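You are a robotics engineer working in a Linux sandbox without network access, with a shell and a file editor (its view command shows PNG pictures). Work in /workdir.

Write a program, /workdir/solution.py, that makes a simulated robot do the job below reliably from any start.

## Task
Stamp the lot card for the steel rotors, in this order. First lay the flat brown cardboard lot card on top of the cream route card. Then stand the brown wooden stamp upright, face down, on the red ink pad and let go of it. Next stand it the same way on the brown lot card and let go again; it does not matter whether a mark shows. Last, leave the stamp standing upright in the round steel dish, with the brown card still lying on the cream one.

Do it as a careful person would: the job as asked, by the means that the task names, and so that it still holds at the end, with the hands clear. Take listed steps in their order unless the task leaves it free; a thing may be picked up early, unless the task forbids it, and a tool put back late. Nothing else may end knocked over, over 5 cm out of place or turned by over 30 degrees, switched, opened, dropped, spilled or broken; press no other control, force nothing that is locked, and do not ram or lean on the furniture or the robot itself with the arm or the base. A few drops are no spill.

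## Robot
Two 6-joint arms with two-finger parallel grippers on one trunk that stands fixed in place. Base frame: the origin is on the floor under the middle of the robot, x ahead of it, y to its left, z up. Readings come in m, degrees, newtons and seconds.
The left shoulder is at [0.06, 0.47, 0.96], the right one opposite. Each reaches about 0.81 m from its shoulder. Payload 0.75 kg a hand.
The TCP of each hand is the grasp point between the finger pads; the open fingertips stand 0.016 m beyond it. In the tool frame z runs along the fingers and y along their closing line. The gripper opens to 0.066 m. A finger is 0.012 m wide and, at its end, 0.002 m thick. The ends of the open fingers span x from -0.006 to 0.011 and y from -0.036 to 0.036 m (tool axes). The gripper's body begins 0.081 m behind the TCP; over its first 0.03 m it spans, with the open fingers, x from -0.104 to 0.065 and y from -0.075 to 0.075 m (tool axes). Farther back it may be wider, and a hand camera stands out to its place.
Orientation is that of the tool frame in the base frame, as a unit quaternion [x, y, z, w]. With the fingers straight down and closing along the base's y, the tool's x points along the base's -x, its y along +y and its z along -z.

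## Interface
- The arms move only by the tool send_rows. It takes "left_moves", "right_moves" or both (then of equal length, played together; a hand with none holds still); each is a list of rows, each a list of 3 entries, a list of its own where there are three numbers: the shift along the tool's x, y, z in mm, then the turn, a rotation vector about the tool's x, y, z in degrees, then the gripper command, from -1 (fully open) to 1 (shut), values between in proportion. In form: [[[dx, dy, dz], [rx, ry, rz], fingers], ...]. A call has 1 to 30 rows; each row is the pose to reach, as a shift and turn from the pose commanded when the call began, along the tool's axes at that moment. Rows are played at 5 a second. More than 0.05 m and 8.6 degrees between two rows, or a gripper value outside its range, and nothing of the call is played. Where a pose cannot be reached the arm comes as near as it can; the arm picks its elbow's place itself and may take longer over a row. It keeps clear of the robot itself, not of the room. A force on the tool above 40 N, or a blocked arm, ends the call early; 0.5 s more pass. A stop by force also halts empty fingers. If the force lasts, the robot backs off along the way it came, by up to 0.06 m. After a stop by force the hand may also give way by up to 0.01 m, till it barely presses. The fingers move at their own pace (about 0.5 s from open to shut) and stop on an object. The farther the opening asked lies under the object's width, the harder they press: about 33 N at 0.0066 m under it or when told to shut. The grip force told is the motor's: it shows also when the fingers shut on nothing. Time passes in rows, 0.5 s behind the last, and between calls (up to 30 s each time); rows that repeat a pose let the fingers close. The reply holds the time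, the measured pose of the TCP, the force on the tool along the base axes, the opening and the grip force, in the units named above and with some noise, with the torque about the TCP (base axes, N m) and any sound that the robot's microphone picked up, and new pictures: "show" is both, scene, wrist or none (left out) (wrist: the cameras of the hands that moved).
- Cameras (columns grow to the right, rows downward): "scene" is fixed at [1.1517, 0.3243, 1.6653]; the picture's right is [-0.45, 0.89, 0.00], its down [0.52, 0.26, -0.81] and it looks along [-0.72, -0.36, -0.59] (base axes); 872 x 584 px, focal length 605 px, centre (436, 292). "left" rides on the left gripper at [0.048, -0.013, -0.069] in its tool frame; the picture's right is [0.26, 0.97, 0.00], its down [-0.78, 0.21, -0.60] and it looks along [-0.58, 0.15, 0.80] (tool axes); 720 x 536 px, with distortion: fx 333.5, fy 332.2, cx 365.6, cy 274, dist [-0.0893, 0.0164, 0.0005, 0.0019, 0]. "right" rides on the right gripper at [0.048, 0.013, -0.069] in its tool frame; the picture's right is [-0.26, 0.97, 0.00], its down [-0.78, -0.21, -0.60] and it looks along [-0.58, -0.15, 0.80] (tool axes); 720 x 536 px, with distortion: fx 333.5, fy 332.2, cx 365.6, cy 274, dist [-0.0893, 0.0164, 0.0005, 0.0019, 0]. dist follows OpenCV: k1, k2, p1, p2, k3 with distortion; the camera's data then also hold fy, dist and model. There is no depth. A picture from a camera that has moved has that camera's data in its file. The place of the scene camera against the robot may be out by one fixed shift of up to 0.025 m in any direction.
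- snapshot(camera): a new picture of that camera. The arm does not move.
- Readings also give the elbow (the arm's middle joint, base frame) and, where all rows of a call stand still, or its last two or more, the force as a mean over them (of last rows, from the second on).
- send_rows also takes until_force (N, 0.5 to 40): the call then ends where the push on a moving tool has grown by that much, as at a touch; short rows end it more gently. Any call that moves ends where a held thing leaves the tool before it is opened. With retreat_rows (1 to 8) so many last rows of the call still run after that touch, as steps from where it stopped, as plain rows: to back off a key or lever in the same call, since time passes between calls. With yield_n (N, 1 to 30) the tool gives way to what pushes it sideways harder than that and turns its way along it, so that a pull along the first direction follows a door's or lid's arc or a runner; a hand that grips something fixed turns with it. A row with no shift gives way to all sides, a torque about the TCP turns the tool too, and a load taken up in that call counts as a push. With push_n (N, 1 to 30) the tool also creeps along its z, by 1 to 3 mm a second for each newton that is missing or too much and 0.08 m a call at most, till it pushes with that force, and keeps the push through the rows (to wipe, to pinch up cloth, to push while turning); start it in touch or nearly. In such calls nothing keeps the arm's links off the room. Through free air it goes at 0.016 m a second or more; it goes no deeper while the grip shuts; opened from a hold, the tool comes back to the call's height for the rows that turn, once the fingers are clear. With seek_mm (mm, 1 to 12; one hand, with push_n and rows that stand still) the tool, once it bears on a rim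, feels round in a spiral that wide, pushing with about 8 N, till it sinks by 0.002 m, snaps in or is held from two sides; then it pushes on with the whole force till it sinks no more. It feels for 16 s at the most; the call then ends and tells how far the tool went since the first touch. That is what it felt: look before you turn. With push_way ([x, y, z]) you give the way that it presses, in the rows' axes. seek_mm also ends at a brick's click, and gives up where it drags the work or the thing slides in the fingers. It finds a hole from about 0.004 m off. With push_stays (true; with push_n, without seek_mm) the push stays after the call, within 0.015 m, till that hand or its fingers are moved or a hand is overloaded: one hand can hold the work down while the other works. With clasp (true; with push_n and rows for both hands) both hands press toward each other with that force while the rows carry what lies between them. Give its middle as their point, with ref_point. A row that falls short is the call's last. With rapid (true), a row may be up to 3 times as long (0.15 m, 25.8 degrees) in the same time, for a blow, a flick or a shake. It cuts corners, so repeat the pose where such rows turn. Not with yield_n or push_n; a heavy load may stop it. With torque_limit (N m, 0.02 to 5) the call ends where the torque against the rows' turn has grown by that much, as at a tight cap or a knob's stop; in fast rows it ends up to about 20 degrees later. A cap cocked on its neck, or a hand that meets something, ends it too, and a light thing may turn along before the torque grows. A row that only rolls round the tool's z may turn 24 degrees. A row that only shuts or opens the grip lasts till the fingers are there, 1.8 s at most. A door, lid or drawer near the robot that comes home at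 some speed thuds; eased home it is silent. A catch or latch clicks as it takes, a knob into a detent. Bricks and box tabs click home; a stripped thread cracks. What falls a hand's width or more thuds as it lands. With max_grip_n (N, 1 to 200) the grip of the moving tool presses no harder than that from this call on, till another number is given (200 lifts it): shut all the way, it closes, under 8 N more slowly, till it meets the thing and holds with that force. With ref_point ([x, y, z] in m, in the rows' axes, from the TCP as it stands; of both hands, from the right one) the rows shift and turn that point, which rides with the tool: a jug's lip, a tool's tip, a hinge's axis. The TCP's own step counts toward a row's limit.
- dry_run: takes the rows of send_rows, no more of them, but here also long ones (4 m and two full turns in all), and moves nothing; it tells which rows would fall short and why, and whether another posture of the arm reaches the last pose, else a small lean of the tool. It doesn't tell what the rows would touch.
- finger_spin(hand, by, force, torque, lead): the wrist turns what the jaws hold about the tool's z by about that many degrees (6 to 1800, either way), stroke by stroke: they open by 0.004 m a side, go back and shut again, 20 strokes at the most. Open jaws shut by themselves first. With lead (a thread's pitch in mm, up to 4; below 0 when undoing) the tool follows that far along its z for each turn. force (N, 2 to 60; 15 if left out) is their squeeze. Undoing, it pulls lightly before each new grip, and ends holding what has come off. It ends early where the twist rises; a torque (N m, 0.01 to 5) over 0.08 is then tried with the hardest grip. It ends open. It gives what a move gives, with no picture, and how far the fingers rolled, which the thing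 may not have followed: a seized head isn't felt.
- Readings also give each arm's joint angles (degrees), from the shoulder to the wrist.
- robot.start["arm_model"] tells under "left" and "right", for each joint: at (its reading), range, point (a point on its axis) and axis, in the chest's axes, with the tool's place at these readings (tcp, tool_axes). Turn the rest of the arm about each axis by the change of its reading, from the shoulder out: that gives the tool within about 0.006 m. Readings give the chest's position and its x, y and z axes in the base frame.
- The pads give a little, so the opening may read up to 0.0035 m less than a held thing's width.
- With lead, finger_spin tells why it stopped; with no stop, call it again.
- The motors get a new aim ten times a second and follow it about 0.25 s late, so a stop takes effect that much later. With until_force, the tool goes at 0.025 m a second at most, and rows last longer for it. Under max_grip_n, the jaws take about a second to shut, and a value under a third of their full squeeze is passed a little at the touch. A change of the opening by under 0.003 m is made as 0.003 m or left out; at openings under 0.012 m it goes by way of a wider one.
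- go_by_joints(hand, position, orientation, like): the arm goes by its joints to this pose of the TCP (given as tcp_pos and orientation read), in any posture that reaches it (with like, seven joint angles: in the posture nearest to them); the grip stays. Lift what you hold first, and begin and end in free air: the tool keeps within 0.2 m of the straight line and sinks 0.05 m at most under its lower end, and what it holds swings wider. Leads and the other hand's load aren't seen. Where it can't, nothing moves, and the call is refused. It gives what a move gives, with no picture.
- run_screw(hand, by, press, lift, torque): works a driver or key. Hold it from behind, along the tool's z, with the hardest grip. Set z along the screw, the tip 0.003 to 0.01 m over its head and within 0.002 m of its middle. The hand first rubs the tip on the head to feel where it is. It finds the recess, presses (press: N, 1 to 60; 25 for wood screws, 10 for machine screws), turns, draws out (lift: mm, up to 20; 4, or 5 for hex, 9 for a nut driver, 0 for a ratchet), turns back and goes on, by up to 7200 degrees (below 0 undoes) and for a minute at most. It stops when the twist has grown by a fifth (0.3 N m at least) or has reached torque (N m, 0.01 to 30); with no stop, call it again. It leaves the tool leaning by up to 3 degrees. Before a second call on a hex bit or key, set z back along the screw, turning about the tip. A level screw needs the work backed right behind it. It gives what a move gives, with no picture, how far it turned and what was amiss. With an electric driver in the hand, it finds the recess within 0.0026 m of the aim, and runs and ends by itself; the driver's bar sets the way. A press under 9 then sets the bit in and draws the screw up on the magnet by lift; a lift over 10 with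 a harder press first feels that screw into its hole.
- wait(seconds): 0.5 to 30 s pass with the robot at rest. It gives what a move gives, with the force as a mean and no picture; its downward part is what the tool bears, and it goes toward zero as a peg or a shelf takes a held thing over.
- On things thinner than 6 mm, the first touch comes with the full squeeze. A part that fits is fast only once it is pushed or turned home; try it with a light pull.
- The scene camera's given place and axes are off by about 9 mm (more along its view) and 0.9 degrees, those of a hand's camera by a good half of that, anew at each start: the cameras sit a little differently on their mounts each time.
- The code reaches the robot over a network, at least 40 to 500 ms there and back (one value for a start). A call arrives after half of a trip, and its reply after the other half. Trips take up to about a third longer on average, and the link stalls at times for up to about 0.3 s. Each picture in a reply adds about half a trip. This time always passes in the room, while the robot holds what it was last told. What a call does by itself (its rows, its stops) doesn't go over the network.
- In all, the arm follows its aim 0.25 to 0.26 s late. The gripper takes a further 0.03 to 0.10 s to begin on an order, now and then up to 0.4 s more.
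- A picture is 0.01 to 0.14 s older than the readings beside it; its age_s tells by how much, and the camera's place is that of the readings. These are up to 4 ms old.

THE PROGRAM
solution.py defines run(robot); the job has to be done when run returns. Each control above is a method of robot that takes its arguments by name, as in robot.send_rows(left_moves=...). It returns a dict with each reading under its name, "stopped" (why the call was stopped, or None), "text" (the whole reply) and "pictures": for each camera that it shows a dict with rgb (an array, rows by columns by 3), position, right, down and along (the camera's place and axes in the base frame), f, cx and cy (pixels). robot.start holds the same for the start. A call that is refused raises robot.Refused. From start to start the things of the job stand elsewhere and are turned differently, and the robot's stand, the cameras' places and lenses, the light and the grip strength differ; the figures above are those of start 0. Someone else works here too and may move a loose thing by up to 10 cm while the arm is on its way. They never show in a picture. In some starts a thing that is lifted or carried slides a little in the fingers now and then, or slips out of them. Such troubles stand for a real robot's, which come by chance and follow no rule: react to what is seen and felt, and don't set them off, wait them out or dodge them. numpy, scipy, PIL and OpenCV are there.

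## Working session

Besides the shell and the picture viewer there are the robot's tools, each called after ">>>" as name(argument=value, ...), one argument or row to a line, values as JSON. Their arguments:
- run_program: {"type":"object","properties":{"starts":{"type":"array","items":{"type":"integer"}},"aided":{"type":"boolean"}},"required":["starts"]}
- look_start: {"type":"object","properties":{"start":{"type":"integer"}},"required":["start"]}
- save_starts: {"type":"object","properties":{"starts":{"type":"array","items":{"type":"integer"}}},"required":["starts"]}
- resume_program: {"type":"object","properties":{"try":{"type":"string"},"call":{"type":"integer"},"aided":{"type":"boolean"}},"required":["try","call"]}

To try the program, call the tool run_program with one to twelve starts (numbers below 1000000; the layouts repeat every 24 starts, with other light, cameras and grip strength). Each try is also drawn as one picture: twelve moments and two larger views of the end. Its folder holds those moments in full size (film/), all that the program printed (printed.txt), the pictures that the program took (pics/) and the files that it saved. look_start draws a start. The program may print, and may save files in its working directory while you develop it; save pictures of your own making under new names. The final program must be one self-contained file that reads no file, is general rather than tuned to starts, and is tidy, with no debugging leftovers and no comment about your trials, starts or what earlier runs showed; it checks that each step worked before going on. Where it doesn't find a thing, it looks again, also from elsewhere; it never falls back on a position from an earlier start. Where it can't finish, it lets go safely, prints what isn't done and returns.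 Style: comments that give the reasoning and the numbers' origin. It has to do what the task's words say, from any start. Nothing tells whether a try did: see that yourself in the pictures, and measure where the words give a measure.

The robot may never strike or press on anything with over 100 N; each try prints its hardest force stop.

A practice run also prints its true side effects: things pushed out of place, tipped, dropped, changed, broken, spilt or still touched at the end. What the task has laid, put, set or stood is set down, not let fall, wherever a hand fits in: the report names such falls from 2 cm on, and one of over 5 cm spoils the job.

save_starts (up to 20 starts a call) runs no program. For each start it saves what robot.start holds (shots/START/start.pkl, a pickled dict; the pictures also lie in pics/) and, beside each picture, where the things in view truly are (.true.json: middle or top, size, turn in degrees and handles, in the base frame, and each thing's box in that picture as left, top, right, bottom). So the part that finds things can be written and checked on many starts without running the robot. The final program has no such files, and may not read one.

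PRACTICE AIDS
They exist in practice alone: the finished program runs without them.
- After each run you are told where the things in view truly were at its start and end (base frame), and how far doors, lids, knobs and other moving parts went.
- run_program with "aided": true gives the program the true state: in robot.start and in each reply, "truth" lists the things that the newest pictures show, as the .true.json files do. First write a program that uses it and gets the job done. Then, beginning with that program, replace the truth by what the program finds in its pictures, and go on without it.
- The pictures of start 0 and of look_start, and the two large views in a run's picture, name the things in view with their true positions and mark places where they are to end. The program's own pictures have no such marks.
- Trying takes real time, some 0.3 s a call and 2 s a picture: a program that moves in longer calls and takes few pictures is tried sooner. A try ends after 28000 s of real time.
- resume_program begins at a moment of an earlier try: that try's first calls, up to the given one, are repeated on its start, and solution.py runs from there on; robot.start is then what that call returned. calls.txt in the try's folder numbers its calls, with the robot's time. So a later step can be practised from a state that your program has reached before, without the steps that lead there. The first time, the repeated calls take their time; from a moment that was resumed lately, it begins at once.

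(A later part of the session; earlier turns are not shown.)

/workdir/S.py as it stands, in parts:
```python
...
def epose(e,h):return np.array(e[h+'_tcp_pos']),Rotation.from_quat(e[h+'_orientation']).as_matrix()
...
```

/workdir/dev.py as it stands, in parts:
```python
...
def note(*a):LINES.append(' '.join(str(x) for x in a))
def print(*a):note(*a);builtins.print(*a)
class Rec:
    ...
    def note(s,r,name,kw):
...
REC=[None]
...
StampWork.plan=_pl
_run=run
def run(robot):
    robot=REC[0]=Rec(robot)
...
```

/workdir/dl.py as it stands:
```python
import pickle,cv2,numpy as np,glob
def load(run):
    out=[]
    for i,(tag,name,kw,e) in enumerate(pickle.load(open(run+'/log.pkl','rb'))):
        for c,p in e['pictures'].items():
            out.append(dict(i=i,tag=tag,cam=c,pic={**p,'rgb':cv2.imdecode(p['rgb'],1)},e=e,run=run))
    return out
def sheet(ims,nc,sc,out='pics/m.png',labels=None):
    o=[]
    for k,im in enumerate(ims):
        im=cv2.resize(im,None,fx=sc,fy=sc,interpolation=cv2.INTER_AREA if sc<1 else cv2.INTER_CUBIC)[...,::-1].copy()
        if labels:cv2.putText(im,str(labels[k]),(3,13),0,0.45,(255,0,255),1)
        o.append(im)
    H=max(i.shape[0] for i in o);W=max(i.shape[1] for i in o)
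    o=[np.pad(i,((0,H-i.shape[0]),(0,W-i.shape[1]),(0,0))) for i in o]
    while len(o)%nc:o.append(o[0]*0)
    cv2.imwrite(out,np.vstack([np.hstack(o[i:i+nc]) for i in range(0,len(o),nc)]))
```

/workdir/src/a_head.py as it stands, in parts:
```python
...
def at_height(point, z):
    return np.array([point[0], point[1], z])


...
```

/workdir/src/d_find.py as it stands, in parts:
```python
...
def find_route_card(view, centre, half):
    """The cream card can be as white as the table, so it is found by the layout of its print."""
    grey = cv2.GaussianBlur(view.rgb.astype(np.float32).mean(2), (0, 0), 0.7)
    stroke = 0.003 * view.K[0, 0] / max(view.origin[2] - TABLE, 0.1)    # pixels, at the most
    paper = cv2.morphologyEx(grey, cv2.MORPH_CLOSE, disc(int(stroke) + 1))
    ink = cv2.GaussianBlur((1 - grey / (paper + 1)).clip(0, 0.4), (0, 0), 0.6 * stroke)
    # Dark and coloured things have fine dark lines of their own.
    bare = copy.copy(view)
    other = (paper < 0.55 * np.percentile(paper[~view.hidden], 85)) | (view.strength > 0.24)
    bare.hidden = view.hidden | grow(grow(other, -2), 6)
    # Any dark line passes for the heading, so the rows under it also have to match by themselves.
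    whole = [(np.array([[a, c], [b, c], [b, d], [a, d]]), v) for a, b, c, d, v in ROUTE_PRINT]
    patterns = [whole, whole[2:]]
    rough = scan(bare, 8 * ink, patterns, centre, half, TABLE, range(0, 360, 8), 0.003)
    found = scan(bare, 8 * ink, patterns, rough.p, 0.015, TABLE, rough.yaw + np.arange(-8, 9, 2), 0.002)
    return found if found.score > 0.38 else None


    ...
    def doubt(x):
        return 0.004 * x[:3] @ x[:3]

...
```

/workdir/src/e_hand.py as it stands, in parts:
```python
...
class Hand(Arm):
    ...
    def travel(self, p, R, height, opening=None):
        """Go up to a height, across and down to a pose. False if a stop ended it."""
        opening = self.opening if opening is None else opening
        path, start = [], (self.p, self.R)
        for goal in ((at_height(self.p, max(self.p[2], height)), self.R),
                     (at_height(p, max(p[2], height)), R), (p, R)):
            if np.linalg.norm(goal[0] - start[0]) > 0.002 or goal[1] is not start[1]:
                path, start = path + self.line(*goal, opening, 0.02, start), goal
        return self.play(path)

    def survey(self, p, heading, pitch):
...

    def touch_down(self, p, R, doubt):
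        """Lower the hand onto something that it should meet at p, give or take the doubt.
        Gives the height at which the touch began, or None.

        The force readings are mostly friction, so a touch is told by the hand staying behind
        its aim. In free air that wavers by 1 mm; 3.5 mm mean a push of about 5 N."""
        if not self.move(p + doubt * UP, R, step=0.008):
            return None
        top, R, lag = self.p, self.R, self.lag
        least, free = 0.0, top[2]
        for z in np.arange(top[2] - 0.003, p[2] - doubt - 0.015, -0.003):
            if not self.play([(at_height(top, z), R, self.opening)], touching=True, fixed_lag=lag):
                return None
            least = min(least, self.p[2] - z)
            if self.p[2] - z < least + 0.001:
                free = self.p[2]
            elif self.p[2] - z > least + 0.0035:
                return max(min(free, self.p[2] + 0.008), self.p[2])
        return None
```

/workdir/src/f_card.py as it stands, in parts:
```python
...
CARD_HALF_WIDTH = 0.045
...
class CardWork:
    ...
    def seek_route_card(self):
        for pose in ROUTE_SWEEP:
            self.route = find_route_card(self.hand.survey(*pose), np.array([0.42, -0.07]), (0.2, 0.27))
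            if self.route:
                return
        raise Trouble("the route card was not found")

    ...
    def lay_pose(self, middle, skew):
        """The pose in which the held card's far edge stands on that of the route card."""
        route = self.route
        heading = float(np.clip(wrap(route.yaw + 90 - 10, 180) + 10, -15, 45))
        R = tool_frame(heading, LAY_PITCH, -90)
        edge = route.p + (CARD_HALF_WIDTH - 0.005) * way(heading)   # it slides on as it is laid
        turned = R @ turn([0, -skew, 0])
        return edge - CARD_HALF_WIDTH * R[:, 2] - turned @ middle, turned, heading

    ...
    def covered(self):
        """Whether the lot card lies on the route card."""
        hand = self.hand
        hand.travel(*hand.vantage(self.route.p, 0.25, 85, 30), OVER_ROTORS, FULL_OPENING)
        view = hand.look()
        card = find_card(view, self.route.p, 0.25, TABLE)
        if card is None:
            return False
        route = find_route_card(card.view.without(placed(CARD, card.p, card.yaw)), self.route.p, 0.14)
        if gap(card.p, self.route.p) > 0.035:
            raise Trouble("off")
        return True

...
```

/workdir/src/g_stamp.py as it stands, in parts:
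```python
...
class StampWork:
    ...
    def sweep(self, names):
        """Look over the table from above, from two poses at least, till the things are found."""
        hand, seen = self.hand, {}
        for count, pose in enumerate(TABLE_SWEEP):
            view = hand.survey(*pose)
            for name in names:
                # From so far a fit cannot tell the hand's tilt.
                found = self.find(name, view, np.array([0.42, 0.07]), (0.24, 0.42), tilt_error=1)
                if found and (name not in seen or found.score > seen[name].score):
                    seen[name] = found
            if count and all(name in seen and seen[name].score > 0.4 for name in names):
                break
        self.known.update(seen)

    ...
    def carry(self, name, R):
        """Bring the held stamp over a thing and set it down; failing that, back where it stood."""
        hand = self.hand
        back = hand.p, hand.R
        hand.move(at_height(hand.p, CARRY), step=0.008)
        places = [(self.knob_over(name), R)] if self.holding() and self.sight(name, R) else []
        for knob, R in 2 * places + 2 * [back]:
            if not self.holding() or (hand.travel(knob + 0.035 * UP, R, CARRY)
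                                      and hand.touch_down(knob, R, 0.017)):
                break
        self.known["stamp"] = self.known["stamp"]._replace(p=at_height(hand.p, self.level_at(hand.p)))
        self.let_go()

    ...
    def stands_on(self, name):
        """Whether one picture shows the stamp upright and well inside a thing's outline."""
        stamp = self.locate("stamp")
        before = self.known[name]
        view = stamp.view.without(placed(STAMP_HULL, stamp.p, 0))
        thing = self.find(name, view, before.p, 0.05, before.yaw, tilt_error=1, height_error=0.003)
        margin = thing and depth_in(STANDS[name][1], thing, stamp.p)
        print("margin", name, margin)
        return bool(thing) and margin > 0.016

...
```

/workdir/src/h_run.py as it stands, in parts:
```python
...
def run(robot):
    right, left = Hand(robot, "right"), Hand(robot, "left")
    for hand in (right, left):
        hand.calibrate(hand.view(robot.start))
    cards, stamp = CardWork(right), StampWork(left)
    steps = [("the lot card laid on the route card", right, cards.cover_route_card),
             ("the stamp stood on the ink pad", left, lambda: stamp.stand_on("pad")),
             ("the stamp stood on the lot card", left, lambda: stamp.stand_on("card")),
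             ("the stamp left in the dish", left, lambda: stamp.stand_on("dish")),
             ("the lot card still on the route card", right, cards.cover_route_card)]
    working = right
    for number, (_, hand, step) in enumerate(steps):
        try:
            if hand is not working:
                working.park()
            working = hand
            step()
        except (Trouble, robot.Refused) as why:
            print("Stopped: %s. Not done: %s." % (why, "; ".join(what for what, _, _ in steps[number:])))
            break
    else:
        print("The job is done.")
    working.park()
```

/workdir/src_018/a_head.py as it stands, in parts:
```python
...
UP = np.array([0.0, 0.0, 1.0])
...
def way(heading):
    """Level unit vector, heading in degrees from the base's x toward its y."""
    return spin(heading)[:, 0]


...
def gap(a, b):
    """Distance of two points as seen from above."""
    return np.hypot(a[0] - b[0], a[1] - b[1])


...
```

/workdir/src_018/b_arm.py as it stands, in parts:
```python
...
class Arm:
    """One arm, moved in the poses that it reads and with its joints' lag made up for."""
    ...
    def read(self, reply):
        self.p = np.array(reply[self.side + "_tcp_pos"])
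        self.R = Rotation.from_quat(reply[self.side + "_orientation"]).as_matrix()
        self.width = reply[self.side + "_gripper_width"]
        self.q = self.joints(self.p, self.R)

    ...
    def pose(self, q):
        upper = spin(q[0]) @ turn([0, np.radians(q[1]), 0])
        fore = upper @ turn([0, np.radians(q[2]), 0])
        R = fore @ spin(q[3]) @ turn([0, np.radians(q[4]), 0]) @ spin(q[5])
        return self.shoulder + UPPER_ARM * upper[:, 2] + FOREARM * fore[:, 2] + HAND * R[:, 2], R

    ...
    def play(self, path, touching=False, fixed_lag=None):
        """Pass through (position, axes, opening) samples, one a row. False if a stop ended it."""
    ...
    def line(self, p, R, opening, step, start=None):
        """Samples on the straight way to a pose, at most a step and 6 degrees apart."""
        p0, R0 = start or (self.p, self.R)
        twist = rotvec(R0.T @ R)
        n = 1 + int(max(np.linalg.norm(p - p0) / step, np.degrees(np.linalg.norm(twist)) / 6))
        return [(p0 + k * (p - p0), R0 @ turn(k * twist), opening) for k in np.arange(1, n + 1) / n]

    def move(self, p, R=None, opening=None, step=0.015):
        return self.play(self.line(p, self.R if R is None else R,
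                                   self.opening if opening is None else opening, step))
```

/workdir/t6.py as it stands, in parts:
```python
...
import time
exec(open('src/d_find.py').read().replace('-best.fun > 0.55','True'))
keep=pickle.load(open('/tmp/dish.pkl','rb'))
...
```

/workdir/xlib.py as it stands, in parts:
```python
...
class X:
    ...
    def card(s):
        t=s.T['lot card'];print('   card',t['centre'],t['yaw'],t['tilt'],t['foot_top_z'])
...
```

```bash
cd /workdir; cat > ed.py <<'E'
def sub(f,a,b):
    f='src/'+f;s=open(f).read();assert s.count(a)==1,(f,a,s.count(a));open(f,'w').write(s.replace(a,b))
def between(f,a,b,new):
    f='src/'+f;s=open(f).read();i=s.index(a);j=s.index(b,i+1) if b else len(s);open(f,'w').write(s[:i]+new+s[j:])
E
python - <<'E'
from ed import *
sub('d_find.py','found.score > 0.38','found.score > 0.42')
sub('b_arm.py','''        return self.play(self.line(p, self.R if R is None else R,
                                   self.opening if opening is None else opening, step))
''','''        """Go straight to a pose. False if the hand did not get there."""
        return self.play(self.line(p, self.R if R is None else R,
                                   self.opening if opening is None else opening, step)) and self.at(p)

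    def at(self, p):
        return np.linalg.norm(self.p - p) < 0.02    # in free air it ends within 0.008 m
''')
sub('e_hand.py','''across and down to a pose. False if a stop ended it."""''','''across and down to a pose. False if the hand did not get there."""''')
sub('e_hand.py','''        return self.play(path)
''','''        return self.play(path) and self.at(p)
''')
between('e_hand.py','    def touch_down(',None,'''    def touch_down(self, p, R, doubt, press=0.0035):
        """Lower the hand onto something that it should meet at p, give or take the doubt.
        Gives the height at which the touch began, or None.

        The force readings are mostly friction, so a touch is told by the hand staying behind its
        aim by the press. 3.5 mm mean about 4 N; a joint that sticks can feign up to 4.5 mm."""
        if not self.move(p + doubt * UP, R, step=0.008):
            return None
        top, R, lag = self.p, self.R, self.lag
        least, free = 0.0, top[2]
        for z in np.arange(top[2] - 0.003, p[2] - doubt - 0.015, -0.003):
            if not self.play([(at_height(top, z), R, self.opening)], touching=True, fixed_lag=lag):
                return None
            least = min(least, self.p[2] - z)
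            if self.p[2] - z < least + 0.001:
                free = self.p[2]
            elif self.p[2] - z > least + press:
                return max(min(free, self.p[2] + 0.008), self.p[2])
        return None


''')
sub('g_stamp.py','hand.touch_down(knob, R, 0.017)','hand.touch_down(knob, R, 0.017, press=0.0065)')
sub('g_stamp.py','seen[name].score > 0.4','seen[name].score > 0.7')
sub('g_stamp.py','''        print("margin", name, margin)
''','')
sub('f_card.py','(CARD_HALF_WIDTH - 0.005) * way(heading)','(CARD_HALF_WIDTH - 0.010) * way(heading)')
sub('f_card.py','np.array([0.42, -0.07]), (0.2, 0.27))','np.array([0.38, -0.08]), (0.16, 0.24))')
sub('f_card.py','''        if gap(card.p, self.route.p) > 0.035:''','''        if gap(card.p, (route or self.route).p) > (0.03 if route else 0.06):''')
sub('h_run.py','working = right','working = left')
s=open('dev.py').read()
s=s.replace("_run=run\n","""_at=Arm.at
def _a(s,p):
    if np.linalg.norm(s.p-p)>0.008:note('  SHORT',REC[0].n-1,REC[0].tag,((s.p-p)*1000).round())
    return _at(s,p)
Arm.at=_a
_di=depth_in
def depth_in(*a):
    import sys
    o=_di(*a)
    if sys._getframe(1).f_code.co_name=='stands_on':print('margin %.0f'%(1000*o))
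    return o
_run=run
""")
open('dev.py','w').write(s)
E
./mk.sh; python -c "import solution"
```

```text
(no output)
```

>>> run_program(
  starts=[8,11,12,13,15,17,18,20],
  aided=true,
)

```text
start 8: the program ran to its end; ended at 265 s after 167 calls; force stops 0; side effects: none; picture: runs/020_start8/film.png
truly, at the start (base frame, m): lot card middle [0.659, -0.254, 1.02], turned -90.0 degrees; route card middle [0.35, 0.015, 0.8], turned -84.0 degrees; inspection stamp middle [0.41, 0.132, 0.835], turned -173.0 degrees; ink pad middle [0.492, 0.106, 0.807], turned -82.0 degrees; dish top [0.397, 0.3, 0.814], turned -126.0 degrees; large rotor middle [0.532, -0.522, 0.997], turned -85.0 degrees; large rotor middle [0.532, -0.522, 0.953], turned -81.0 degrees; large rotor middle [0.537, -0.439, 0.997], turned -72.0 degrees; large rotor middle [0.532, -0.521, 0.909], turned -70.0 degrees; large rotor middle [0.537, -0.439, 0.953], turned -56.0 degrees; large rotor middle [0.617, -0.526, 0.997], turned -78.0 degrees; bronze bush middle [0.37, -0.452, 0.814], turned -90.0 degrees; large rotor middle [0.532, -0.522, 0.866], turned -88.0 degrees; steel parts dish middle [0.397, 0.3, 0.821], turned -126.0 degrees; bronze bush middle [0.303, -0.402, 0.814], turned -90.0 degrees; large rotor middle [0.529, -0.356, 0.997], turned -82.0 degrees
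truly, at the end (base frame, m): lot card middle [0.357, 0.029, 0.802], turned -47.0 degrees; route card middle [0.351, 0.014, 0.8], turned -84.0 degrees; inspection stamp middle [0.389, 0.305, 0.849], turned -155.0 degrees; ink pad middle [0.493, 0.105, 0.807], turned -82.0 degrees; dish top [0.397, 0.3, 0.814], turned -126.0 degrees; large rotor middle [0.537, -0.439, 0.997], turned -72.0 degrees; large rotor middle [0.532, -0.522, 0.997], turned -85.0 degrees; large rotor middle [0.529, -0.356, 0.997], turned -82.0 degrees; large rotor middle [0.537, -0.439, 0.953], turned -56.0 degrees; large rotor middle [0.532, -0.522, 0.953], turned -81.0 degrees; large rotor middle [0.53, -0.356, 0.953], turned -72.0 degrees; shipping box middle [0.35, 0.53, 0.855], turned -90.0 degrees; large rotor middle [0.537, -0.274, 0.997], turned -60.0 degrees; large rotor middle [0.537, -0.439, 0.909], turned -84.0 degrees; large rotor middle [0.532, -0.521, 0.909], turned -70.0 degrees; bronze bush middle [0.303, -0.402, 0.814], turned -90.0 degrees
margin 32
margin 43
margin 58
The job is done.

start 11: the program ran to its end; ended at 337 s after 164 calls; force stops 0; side effects: none; picture: runs/020_start11/film.png
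truly, at the start (base frame, m): lot card middle [0.659, -0.304, 1.02], turned -90.0 degrees; route card middle [0.35, -0.035, 0.8], turned -84.0 degrees; inspection stamp middle [0.3, 0.122, 0.835], turned -113.0 degrees; ink pad middle [0.417, 0.1, 0.807], turned -87.0 degrees; dish top [0.391, 0.259, 0.814], turned -81.0 degrees; large rotor middle [0.532, -0.572, 0.997], turned -85.0 degrees; large rotor middle [0.532, -0.572, 0.953], turned -81.0 degrees; large rotor middle [0.537, -0.489, 0.997], turned -72.0 degrees; large rotor middle [0.532, -0.571, 0.909], turned -70.0 degrees; large rotor middle [0.537, -0.489, 0.953], turned -56.0 degrees; steel parts dish middle [0.391, 0.259, 0.821], turned -81.0 degrees; bronze bush middle [0.37, -0.502, 0.814], turned -90.0 degrees; bronze bush middle [0.303, -0.452, 0.814], turned -90.0 degrees; large rotor middle [0.617, -0.576, 0.997], turned -78.0 degrees; large rotor middle [0.529, -0.406, 0.997], turned -82.0 degrees; scored bush middle [0.276, -0.432, 0.814], turned -90.0 degrees
truly, at the end (base frame, m): lot card middle [0.354, -0.056, 0.802], turned -54.0 degrees; route card middle [0.354, -0.034, 0.8], turned -84.0 degrees; inspection stamp middle [0.387, 0.267, 0.849], turned -46.0 degrees; ink pad middle [0.417, 0.1, 0.807], turned -87.0 degrees; dish top [0.391, 0.259, 0.814], turned -81.0 degrees; large rotor middle [0.529, -0.406, 0.997], turned -82.0 degrees; large rotor middle [0.537, -0.489, 0.997], turned -72.0 degrees; large rotor middle [0.532, -0.572, 0.997], turned -85.0 degrees; large rotor middle [0.53, -0.406, 0.953], turned -72.0 degrees; large rotor middle [0.537, -0.324, 0.997], turned -60.0 degrees; large rotor middle [0.537, -0.489, 0.953], turned -56.0 degrees; large rotor middle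 [0.532, -0.572, 0.953], turned -81.0 degrees; shipping box middle [0.35, 0.48, 0.855], turned -90.0 degrees; open carton middle [0.361, -0.372, 0.861], turned -90.0 degrees; large rotor middle [0.537, -0.323, 0.953], turned -88.0 degrees; large rotor middle [0.53, -0.406, 0.909], turned -69.0 degrees
margin 30
margin 35
margin 57
The job is done.

start 12: the program ran to its end; ended at 266 s after 165 calls; force stops 0; side effects: none; picture: runs/020_start12/film.png
truly, at the start (base frame, m): lot card middle [0.659, -0.404, 1.02], turned -90.0 degrees; route card middle [0.35, -0.135, 0.8], turned -84.0 degrees; inspection stamp middle [0.285, 0.04, 0.835], turned 3.0 degrees; ink pad middle [0.406, 0.006, 0.807], turned 56.0 degrees; dish top [0.397, 0.188, 0.814], turned -103.0 degrees; shipping box middle [0.35, 0.38, 0.855], turned -90.0 degrees; large rotor middle [0.532, -0.672, 0.997], turned -85.0 degrees; large rotor middle [0.536, -0.589, 0.997], turned -72.0 degrees; large rotor middle [0.532, -0.672, 0.953], turned -81.0 degrees; bronze bush middle [0.303, -0.552, 0.814], turned -90.0 degrees; scored bush middle [0.275, -0.532, 0.814], turned -90.0 degrees; bronze bush middle [0.37, -0.602, 0.814], turned -90.0 degrees; large rotor middle [0.537, -0.589, 0.953], turned -56.0 degrees; large rotor middle [0.529, -0.506, 0.997], turned -82.0 degrees; large rotor middle [0.532, -0.672, 0.909], turned -70.0 degrees; right parts cupboard door middle [0.279, 0.818, 0.92], turned to 0.0 degrees (shut 0.0, open 105.0)
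truly, at the end (base frame, m): lot card middle [0.352, -0.135, 0.802], turned -50.0 degrees; route card middle [0.354, -0.133, 0.8], turned -84.0 degrees; inspection stamp middle [0.387, 0.189, 0.849], turned 80.0 degrees; ink pad middle [0.406, 0.006, 0.807], turned 56.0 degrees; dish top [0.397, 0.188, 0.814], turned -103.0 degrees; large rotor middle [0.529, -0.506, 0.997], turned -82.0 degrees; large rotor middle [0.537, -0.424, 0.997], turned -60.0 degrees; large rotor middle [0.522, -0.341, 0.997], turned -57.0 degrees; large rotor middle [0.53, -0.506, 0.953], turned -72.0 degrees; large rotor middle [0.536, -0.589, 0.997], turned -72.0 degrees; large rotor middle [0.537, -0.423, 0.953], turned -88.0 degrees; large rotor middle [0.522, -0.341, 0.953], turned -86.0 degrees; open carton middle [0.36, -0.472, 0.861], turned -90.0 degrees; shipping box middle [0.35, 0.38, 0.855], turned -90.0 degrees; large rotor middle [0.537, -0.589, 0.953], turned -56.0 degrees; large rotor middle [0.53, -0.506, 0.909], turned -69.0 degrees
truly, parts that move: right parts cupboard door turns from 0 (shut) to 105 (open) degrees: 0 at the start, 0 to 0 on the way, 0 at the end
margin 25
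margin 43
margin 51
The job is done.

start 13: the program ran to its end; ended at 263 s after 169 calls; force stops 0; side effects: none; picture: runs/020_start13/film.png
truly, at the start (base frame, m): lot card middle [0.659, -0.254, 1.02], turned -90.0 degrees; route card middle [0.35, 0.015, 0.8], turned -84.0 degrees; inspection stamp middle [0.26, 0.159, 0.835], turned -129.0 degrees; ink pad middle [0.409, 0.169, 0.807], turned 179.0 degrees; dish top [0.34, 0.306, 0.814], turned 1.0 degrees; large rotor middle [0.532, -0.522, 0.997], turned -85.0 degrees; large rotor middle [0.537, -0.439, 0.997], turned -72.0 degrees; large rotor middle [0.529, -0.356, 0.997], turned -82.0 degrees; large rotor middle [0.532, -0.522, 0.953], turned -81.0 degrees; large rotor middle [0.537, -0.439, 0.953], turned -56.0 degrees; large rotor middle [0.53, -0.356, 0.953], turned -72.0 degrees; large rotor middle [0.532, -0.521, 0.909], turned -70.0 degrees; large rotor middle [0.537, -0.439, 0.909], turned -84.0 degrees; large rotor middle [0.537, -0.274, 0.997], turned -60.0 degrees; bronze bush middle [0.303, -0.402, 0.814], turned -90.0 degrees; bronze bush middle [0.37, -0.452, 0.814], turned -90.0 degrees
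truly, at the end (base frame, m): lot card middle [0.352, 0.013, 0.802], turned -49.0 degrees; route card middle [0.352, 0.015, 0.8], turned -84.0 degrees; inspection stamp middle [0.329, 0.323, 0.849], turned -112.0 degrees; ink pad middle [0.409, 0.169, 0.807], turned 179.0 degrees; dish top [0.34, 0.306, 0.814], turned 1.0 degrees; large rotor middle [0.537, -0.439, 0.997], turned -72.0 degrees; large rotor middle [0.532, -0.522, 0.997], turned -85.0 degrees; large rotor middle [0.529, -0.356, 0.997], turned -82.0 degrees; large rotor middle [0.537, -0.439, 0.953], turned -56.0 degrees; large rotor middle [0.532, -0.522, 0.953], turned -81.0 degrees; large rotor middle [0.53, -0.356, 0.953], turned -72.0 degrees; large rotor middle [0.537, -0.274, 0.997], turned -60.0 degrees; shipping box middle [0.35, 0.53, 0.855], turned -90.0 degrees; large rotor middle [0.537, -0.439, 0.909], turned -84.0 degrees; large rotor middle [0.532, -0.521, 0.909], turned -70.0 degrees; open carton middle [0.361, -0.322, 0.861], turned -90.0 degrees
margin 31
margin 43
margin 43
The job is done.

start 15: the program ran to its end; ended at 292 s after 163 calls; force stops 0; side effects: none; picture: runs/020_start15/film.png
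truly, at the start (base frame, m): lot card middle [0.659, -0.254, 1.02], turned -90.0 degrees; route card middle [0.35, 0.015, 0.8], turned -84.0 degrees; inspection stamp middle [0.255, 0.184, 0.835], turned -110.0 degrees; ink pad middle [0.49, 0.063, 0.807], turned -7.0 degrees; dish top [0.386, 0.338, 0.814], turned -177.0 degrees; large rotor middle [0.532, -0.522, 0.997], turned -85.0 degrees; large rotor middle [0.532, -0.522, 0.953], turned -81.0 degrees; large rotor middle [0.537, -0.439, 0.997], turned -72.0 degrees; large rotor middle [0.532, -0.521, 0.909], turned -70.0 degrees; large rotor middle [0.537, -0.439, 0.953], turned -56.0 degrees; large rotor middle [0.617, -0.526, 0.997], turned -78.0 degrees; bronze bush middle [0.37, -0.452, 0.814], turned -90.0 degrees; large rotor middle [0.532, -0.522, 0.866], turned -88.0 degrees; large rotor middle [0.529, -0.356, 0.997], turned -82.0 degrees; large rotor middle [0.537, -0.439, 0.909], turned -84.0 degrees; bronze bush middle [0.303, -0.402, 0.814], turned -90.0 degrees
truly, at the end (base frame, m): lot card middle [0.35, 0.016, 0.802], turned -50.0 degrees; route card middle [0.355, 0.016, 0.8], turned -84.0 degrees; inspection stamp middle [0.384, 0.33, 0.849], turned -136.0 degrees; ink pad middle [0.492, 0.062, 0.807], turned -8.0 degrees; dish top [0.386, 0.338, 0.814], turned -177.0 degrees; large rotor middle [0.537, -0.439, 0.997], turned -72.0 degrees; large rotor middle [0.532, -0.522, 0.997], turned -85.0 degrees; large rotor middle [0.529, -0.356, 0.997], turned -82.0 degrees; large rotor middle [0.537, -0.439, 0.953], turned -56.0 degrees; large rotor middle [0.532, -0.522, 0.953], turned -81.0 degrees; large rotor middle [0.53, -0.356, 0.953], turned -72.0 degrees; large rotor middle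 [0.537, -0.274, 0.997], turned -60.0 degrees; shipping box middle [0.35, 0.53, 0.855], turned -90.0 degrees; large rotor middle [0.537, -0.439, 0.909], turned -84.0 degrees; large rotor middle [0.532, -0.521, 0.909], turned -70.0 degrees; large rotor middle [0.53, -0.356, 0.909], turned -69.0 degrees
margin 33
margin 42
margin 56
The job is done.

start 17: the program ran to its end; ended at 260 s after 158 calls; force stops 0; side effects: none; picture: runs/020_start17/film.png
truly, at the start (base frame, m): lot card middle [0.709, -0.404, 1.02], turned -90.0 degrees; route card middle [0.4, -0.135, 0.8], turned -84.0 degrees; inspection stamp middle [0.336, 0.06, 0.835], turned 132.0 degrees; ink pad middle [0.522, -0.009, 0.807], turned 41.0 degrees; dish top [0.363, 0.191, 0.814], turned 11.0 degrees; shipping box middle [0.4, 0.38, 0.855], turned -90.0 degrees; scored bush middle [0.325, -0.532, 0.814], turned -90.0 degrees; bronze bush middle [0.353, -0.552, 0.814], turned -90.0 degrees; large rotor middle [0.582, -0.672, 0.997], turned -85.0 degrees; bronze bush middle [0.42, -0.602, 0.814], turned -90.0 degrees; large rotor middle [0.586, -0.589, 0.997], turned -72.0 degrees; large rotor middle [0.582, -0.672, 0.953], turned -81.0 degrees; right parts cupboard door middle [0.329, 0.818, 0.92], turned to 0.0 degrees (shut 0.0, open 105.0); open carton middle [0.41, -0.472, 0.861], turned -90.0 degrees; large rotor middle [0.587, -0.589, 0.953], turned -56.0 degrees; large rotor middle [0.579, -0.506, 0.997], turned -82.0 degrees
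truly, at the end (base frame, m): lot card middle [0.41, -0.138, 0.802], turned -47.0 degrees; route card middle [0.405, -0.134, 0.8], turned -83.0 degrees; inspection stamp middle [0.351, 0.186, 0.849], turned -151.0 degrees; ink pad middle [0.523, -0.01, 0.807], turned 41.0 degrees; dish top [0.363, 0.191, 0.814], turned 11.0 degrees; large rotor middle [0.579, -0.506, 0.997], turned -82.0 degrees; large rotor middle [0.587, -0.424, 0.997], turned -60.0 degrees; large rotor middle [0.573, -0.341, 0.997], turned -58.0 degrees; open carton middle [0.41, -0.472, 0.861], turned -90.0 degrees; shipping box middle [0.4, 0.38, 0.855], turned -90.0 degrees; large rotor middle [0.58, -0.506, 0.953], turned -72.0 degrees; bronze bush middle [0.359, -0.452, 0.814], turned -90.0 degrees; large rotor middle [0.587, -0.423, 0.953], turned -89.0 degrees; large rotor middle [0.586, -0.589, 0.997], turned -72.0 degrees; scored bush middle [0.325, -0.532, 0.814], turned -90.0 degrees; large rotor middle [0.572, -0.341, 0.953], turned -86.0 degrees
truly, parts that move: right parts cupboard door turns from 0 (shut) to 105 (open) degrees: 0 at the start, 0 to 0 on the way, 0 at the end
margin 32
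margin 42
margin 52
The job is done.

start 18: the program ran to its end; ended at 264 s after 160 calls; force stops 0; side effects: none; picture: runs/020_start18/film.png
truly, at the start (base frame, m): lot card middle [0.659, -0.354, 1.02], turned -90.0 degrees; route card middle [0.35, -0.085, 0.8], turned -84.0 degrees; inspection stamp middle [0.321, 0.066, 0.835], turned -91.0 degrees; ink pad middle [0.477, 0.022, 0.807], turned -5.0 degrees; dish top [0.402, 0.239, 0.814], turned -161.0 degrees; large rotor middle [0.532, -0.622, 0.997], turned -85.0 degrees; large rotor middle [0.532, -0.622, 0.953], turned -81.0 degrees; large rotor middle [0.536, -0.539, 0.997], turned -72.0 degrees; bronze bush middle [0.37, -0.552, 0.814], turned -90.0 degrees; bronze bush middle [0.303, -0.502, 0.814], turned -90.0 degrees; large rotor middle [0.532, -0.622, 0.909], turned -70.0 degrees; large rotor middle [0.537, -0.539, 0.953], turned -56.0 degrees; steel parts dish middle [0.402, 0.239, 0.821], turned -161.0 degrees; scored bush middle [0.275, -0.482, 0.814], turned -90.0 degrees; large rotor middle [0.529, -0.456, 0.997], turned -82.0 degrees; large rotor middle [0.537, -0.539, 0.909], turned -84.0 degrees
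truly, at the end (base frame, m): lot card middle [0.353, -0.088, 0.802], turned -50.0 degrees; route card middle [0.355, -0.083, 0.8], turned -84.0 degrees; inspection stamp middle [0.387, 0.246, 0.849], turned -25.0 degrees; ink pad middle [0.477, 0.021, 0.807], turned -5.0 degrees; dish top [0.402, 0.239, 0.814], turned -161.0 degrees; large rotor middle [0.529, -0.456, 0.997], turned -82.0 degrees; large rotor middle [0.537, -0.374, 0.997], turned -60.0 degrees; large rotor middle [0.536, -0.539, 0.997], turned -72.0 degrees; large rotor middle [0.53, -0.456, 0.953], turned -72.0 degrees; large rotor middle [0.522, -0.291, 0.997], turned -57.0 degrees; large rotor middle [0.537, -0.373, 0.953], turned -88.0 degrees; large rotor middle [0.537, -0.539, 0.953], turned -56.0 degrees; large rotor middle [0.532, -0.622, 0.997], turned -85.0 degrees; open carton middle [0.36, -0.422, 0.861], turned -90.0 degrees; shipping box middle [0.35, 0.43, 0.855], turned -90.0 degrees; large rotor middle [0.53, -0.456, 0.909], turned -69.0 degrees
margin 33
margin 42
margin 49
The job is done.

start 20: the program ran to its end; ended at 291 s after 165 calls; force stops 0; side effects: none; picture: runs/020_start20/film.png
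truly, at the start (base frame, m): lot card middle [0.659, -0.304, 1.02], turned -90.0 degrees; route card middle [0.35, -0.035, 0.8], turned -84.0 degrees; inspection stamp middle [0.34, 0.065, 0.835], turned -27.0 degrees; ink pad middle [0.47, 0.031, 0.807], turned -60.0 degrees; dish top [0.386, 0.258, 0.814], turned -178.0 degrees; shipping box middle [0.35, 0.48, 0.855], turned -90.0 degrees; large rotor middle [0.532, -0.572, 0.997], turned -85.0 degrees; large rotor middle [0.532, -0.572, 0.953], turned -81.0 degrees; large rotor middle [0.537, -0.489, 0.997], turned -72.0 degrees; large rotor middle [0.532, -0.571, 0.909], turned -70.0 degrees; bronze bush middle [0.37, -0.502, 0.814], turned -90.0 degrees; large rotor middle [0.537, -0.489, 0.953], turned -56.0 degrees; steel parts dish middle [0.386, 0.258, 0.821], turned -178.0 degrees; bronze bush middle [0.303, -0.452, 0.814], turned -90.0 degrees; scored bush middle [0.276, -0.432, 0.814], turned -90.0 degrees; large rotor middle [0.617, -0.576, 0.997], turned -78.0 degrees
truly, at the end (base frame, m): lot card middle [0.347, -0.046, 0.802], turned -49.0 degrees; route card middle [0.353, -0.036, 0.8], turned -84.0 degrees; inspection stamp middle [0.382, 0.26, 0.849], turned -5.0 degrees; ink pad middle [0.47, 0.031, 0.807], turned -59.0 degrees; dish top [0.386, 0.258, 0.814], turned -178.0 degrees; large rotor middle [0.529, -0.406, 0.997], turned -82.0 degrees; large rotor middle [0.537, -0.489, 0.997], turned -72.0 degrees; large rotor middle [0.532, -0.572, 0.997], turned -85.0 degrees; large rotor middle [0.53, -0.406, 0.953], turned -72.0 degrees; large rotor middle [0.537, -0.324, 0.997], turned -60.0 degrees; large rotor middle [0.537, -0.489, 0.953], turned -56.0 degrees; shipping box middle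 [0.35, 0.48, 0.855], turned -90.0 degrees; large rotor middle [0.532, -0.572, 0.953], turned -81.0 degrees; open carton middle [0.361, -0.372, 0.861], turned -90.0 degrees; large rotor middle [0.537, -0.323, 0.953], turned -88.0 degrees; large rotor middle [0.53, -0.406, 0.909], turned -69.0 degrees
margin 28
margin 44
margin 59
The job is done.
```

```bash
cd /workdir; cat > chk.py <<'E'
from S import *
import sys,re
# one line a run: anomalies from the truth log
for r in sorted(sum((glob.glob('runs/'+a+'*') for a in sys.argv[1:]),[])):
    L=pickle.load(open(r+'/log.pkl','rb'));N=open(r+'/notes.txt').read().split('\n');o=[]
    for l in N:
        if 'SHORT' in l and max(abs(float(x)) for x in re.findall(r'-?\d+\.',l))>11:o.append(l.strip())
        if 'SHIFT' in l and ('pad' in l or 'dish' in l or 'route' in l):o.append(l.strip()[:75])
        if ' none' in l and 'covered route' not in l and 'sweep' not in l:o.append(l.strip()[:40])
    # in-hand drift, fall at release
    g=None;drift=[];fall=[];rot={};rm=0
    for i,(tag,name,kw,e) in enumerate(L):
        for t in e.get('truth') or []:
            if t['name']=='large rotor':
                c=np.array(t['centre']);k=min(rot,key=lambda k:np.linalg.norm(np.array(k)-c),default=None)
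                if k is None or np.linalg.norm(np.array(k)-c)>0.03:rot[tuple(c)]=0
                elif np.linalg.norm(np.array(k)-c)>rm+0.001:rm=np.linalg.norm(np.array(k)-c);rw=(i,tag)
        if name!='send_rows':continue
        h='left' if 'left_moves' in kw else 'right';n='inspection stamp' if h=='left' else 'lot card'
        if n not in e['T']:continue
        p,R=epose(e,h);t=e['T'][n];w=e[h+'_gripper_width'];loc=(np.array(t['centre'])-p)@R
        if 'set_fingers' in tag and w<0.03:g=loc;m=0
        elif 'set_fingers' in tag and g is not None:
            drift.append(round(1000*m));g=None
            if h=='left':fall.append(round(1000*(L[i-1][3]['T'][n]['centre'][2]-t['centre'][2])))
        elif g is not None:m=max(m,np.linalg.norm(loc-g))
    print(r[5:],'drags',sum('plan_drag' in l for l in N),'pinches',sum(bool(re.search(r'\d pinch [(N]',l)) for l in N),'drift',drift,'fall',fall,'rotor %.0f'%(1000*rm),rw if rm>0.003 else '',*['\n    '+x for x in o])
E
python chk.py 019 020
```

```text
019_start10 drags 2 pinches 1 drift [10, 3, 2, 10] fall [1, 1, 0] rotor 5 (45, 'lay/move')
019_start3 drags 2 pinches 1 drift [9, 2, 2, 8] fall [0, 1, 0] rotor 0 
019_start4 drags 2 pinches 1 drift [3, 3, 2, 2, 5] fall [10, 0, 1, 1] rotor 0 
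019_start6 drags 2 pinches 1 drift [8, 2, 1, 2] fall [0, 0, 0] rotor 1 
019_start7 drags 3 pinches 1 drift [7, 2, 2, 7] fall [0, 0, 0] rotor 1 
019_start8 drags 2 pinches 1 drift [4, 1, 1, 0, 0, 0, 0, 0] fall [0, 66, 0, 0, 0, 0, 0] rotor 1 
020_start11 drags 2 pinches 1 drift [17, 3, 2, 5] fall [0, 0, 0] rotor 1 
020_start12 drags 2 pinches 1 drift [10, 3, 3, 14] fall [1, 1, 1] rotor 1  
    SHORT 105 take/travel [ -2.   2. -13.]
020_start13 drags 2 pinches 1 drift [8, 3, 2, 4] fall [0, 0, 0] rotor 0 
020_start15 drags 2 pinches 1 drift [9, 15, 3, 4] fall [1, 1, 0] rotor 0 
020_start17 drags 2 pinches 1 drift [13, 2, 1, 3] fall [0, 0, 0] rotor 1 
020_start18 drags 2 pinches 1 drift [7, 2, 2, 6] fall [0, 0, 0] rotor 1 
020_start20 drags 2 pinches 1 drift [11, 1, 1, 1] fall [0, 0, 0] rotor 0 
020_start8 drags 2 pinches 1 drift [4, 1, 1, 3] fall [0, 1, 0] rotor 1  
    #115 carry/sight lot c none true [0.357 
```

```bash
cd /workdir; cat > dr.py <<'E'
from S import *
import sys
r=glob.glob('runs/'+sys.argv[1])[0];L=pickle.load(open(r+'/log.pkl','rb'));g=None;k=-1
for i,(tag,name,kw,e) in enumerate(L):
    if name!='send_rows':continue
    h='left' if 'left_moves' in kw else 'right';n='inspection stamp' if h=='left' else 'lot card'
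    if n not in e['T']:continue
    p,R=epose(e,h);t=e['T'][n];w=e[h+'_gripper_width'];loc=(np.array(t['centre'])-p)@R
    if 'set_fingers' in tag and w<0.03:g=loc;k+=1;o=[]
    elif 'set_fingers' in tag and g is not None:
        g=None
        if str(k) in sys.argv[2:]:print(r[5:],k,*o,sep='\n  ')
    elif g is not None and not tag.endswith('touch_down'):o.append('%d %s %s tilt %s w %.4f'%(i,tag[-14:],((loc-g)*1000).round(),t['tilt'],w))
E
python dr.py 020_start11 0; python dr.py 020_start12 3; python dr.py 020_start15 1; grep -A6 "#115" runs/020_start8/notes.txt | cut -c1-120 | head
```

```text
020_start11
  0
  42 lay/move [ 0. -1.  0.] tilt 2 w 0.0023
  43 lay/move [-0. -1.  0.] tilt 3 w 0.0020
  44 lay/move [ 5. -3. -2.] tilt 2 w 0.0020
  45 lay/move [15.  3.  8.] tilt 66 w 0.0020
  46 lay/move [13.  3.  7.] tilt 67 w 0.0020
  48 lay/move [10.  3.  9.] tilt 67 w 0.0020
  49 ouch_down/move [11.  4.  9.] tilt 67 w 0.0022
020_start12
  3
  141 carry/move [-0.  1.  1.] tilt 1 w 0.0223
  143 y/sight/travel [-11.  -4.  -6.] tilt 6 w 0.0223
  145 carry/travel [-11.  -4.  -5.] tilt 5 w 0.0223
  146 ouch_down/move [-11.  -5.  -5.] tilt 6 w 0.0223
020_start15
  1
  80 carry/move [-2.  2.  0.] tilt 1 w 0.0226
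  82 y/sight/travel [13.  5.  2.] tilt 6 w 0.0226
  84 carry/travel [14.  3.  2.] tilt 6 w 0.0226
  85 ouch_down/move [14.  3.  2.] tilt 6 w 0.0226
 #115 carry/sight lot c 0.50 err(5 1) dyaw -33 lean(2.1 -2.0) rise 4 true [0.357 0.031 0.802] -47.0 0
 #115 carry/sight lot c none true [0.357 0.031 0.802] -47.0 0
  SHIFT 116 inspection stamp [0.397 0.137 0.903] [0.356 0.035 0.874] 176.0 0
  SHIFT 117 inspection stamp [0.356 0.035 0.874] [0.358 0.034 0.855] 176.0 1
  SHIFT 120 inspection stamp [0.358 0.034 0.85 ] [0.358 0.034 0.846] 176.0 1
 #125 touch 0.8605 off [ 2. -2.  0.] z 0.8591
 #126 fingers 0.066 0.0659
 #130 stands_on/locate inspe 0.95 err(2 1) dyaw 5 lean(-0.1 -0.0) rise 1 true [0.358 0.033 0.838] 176.0 0
```

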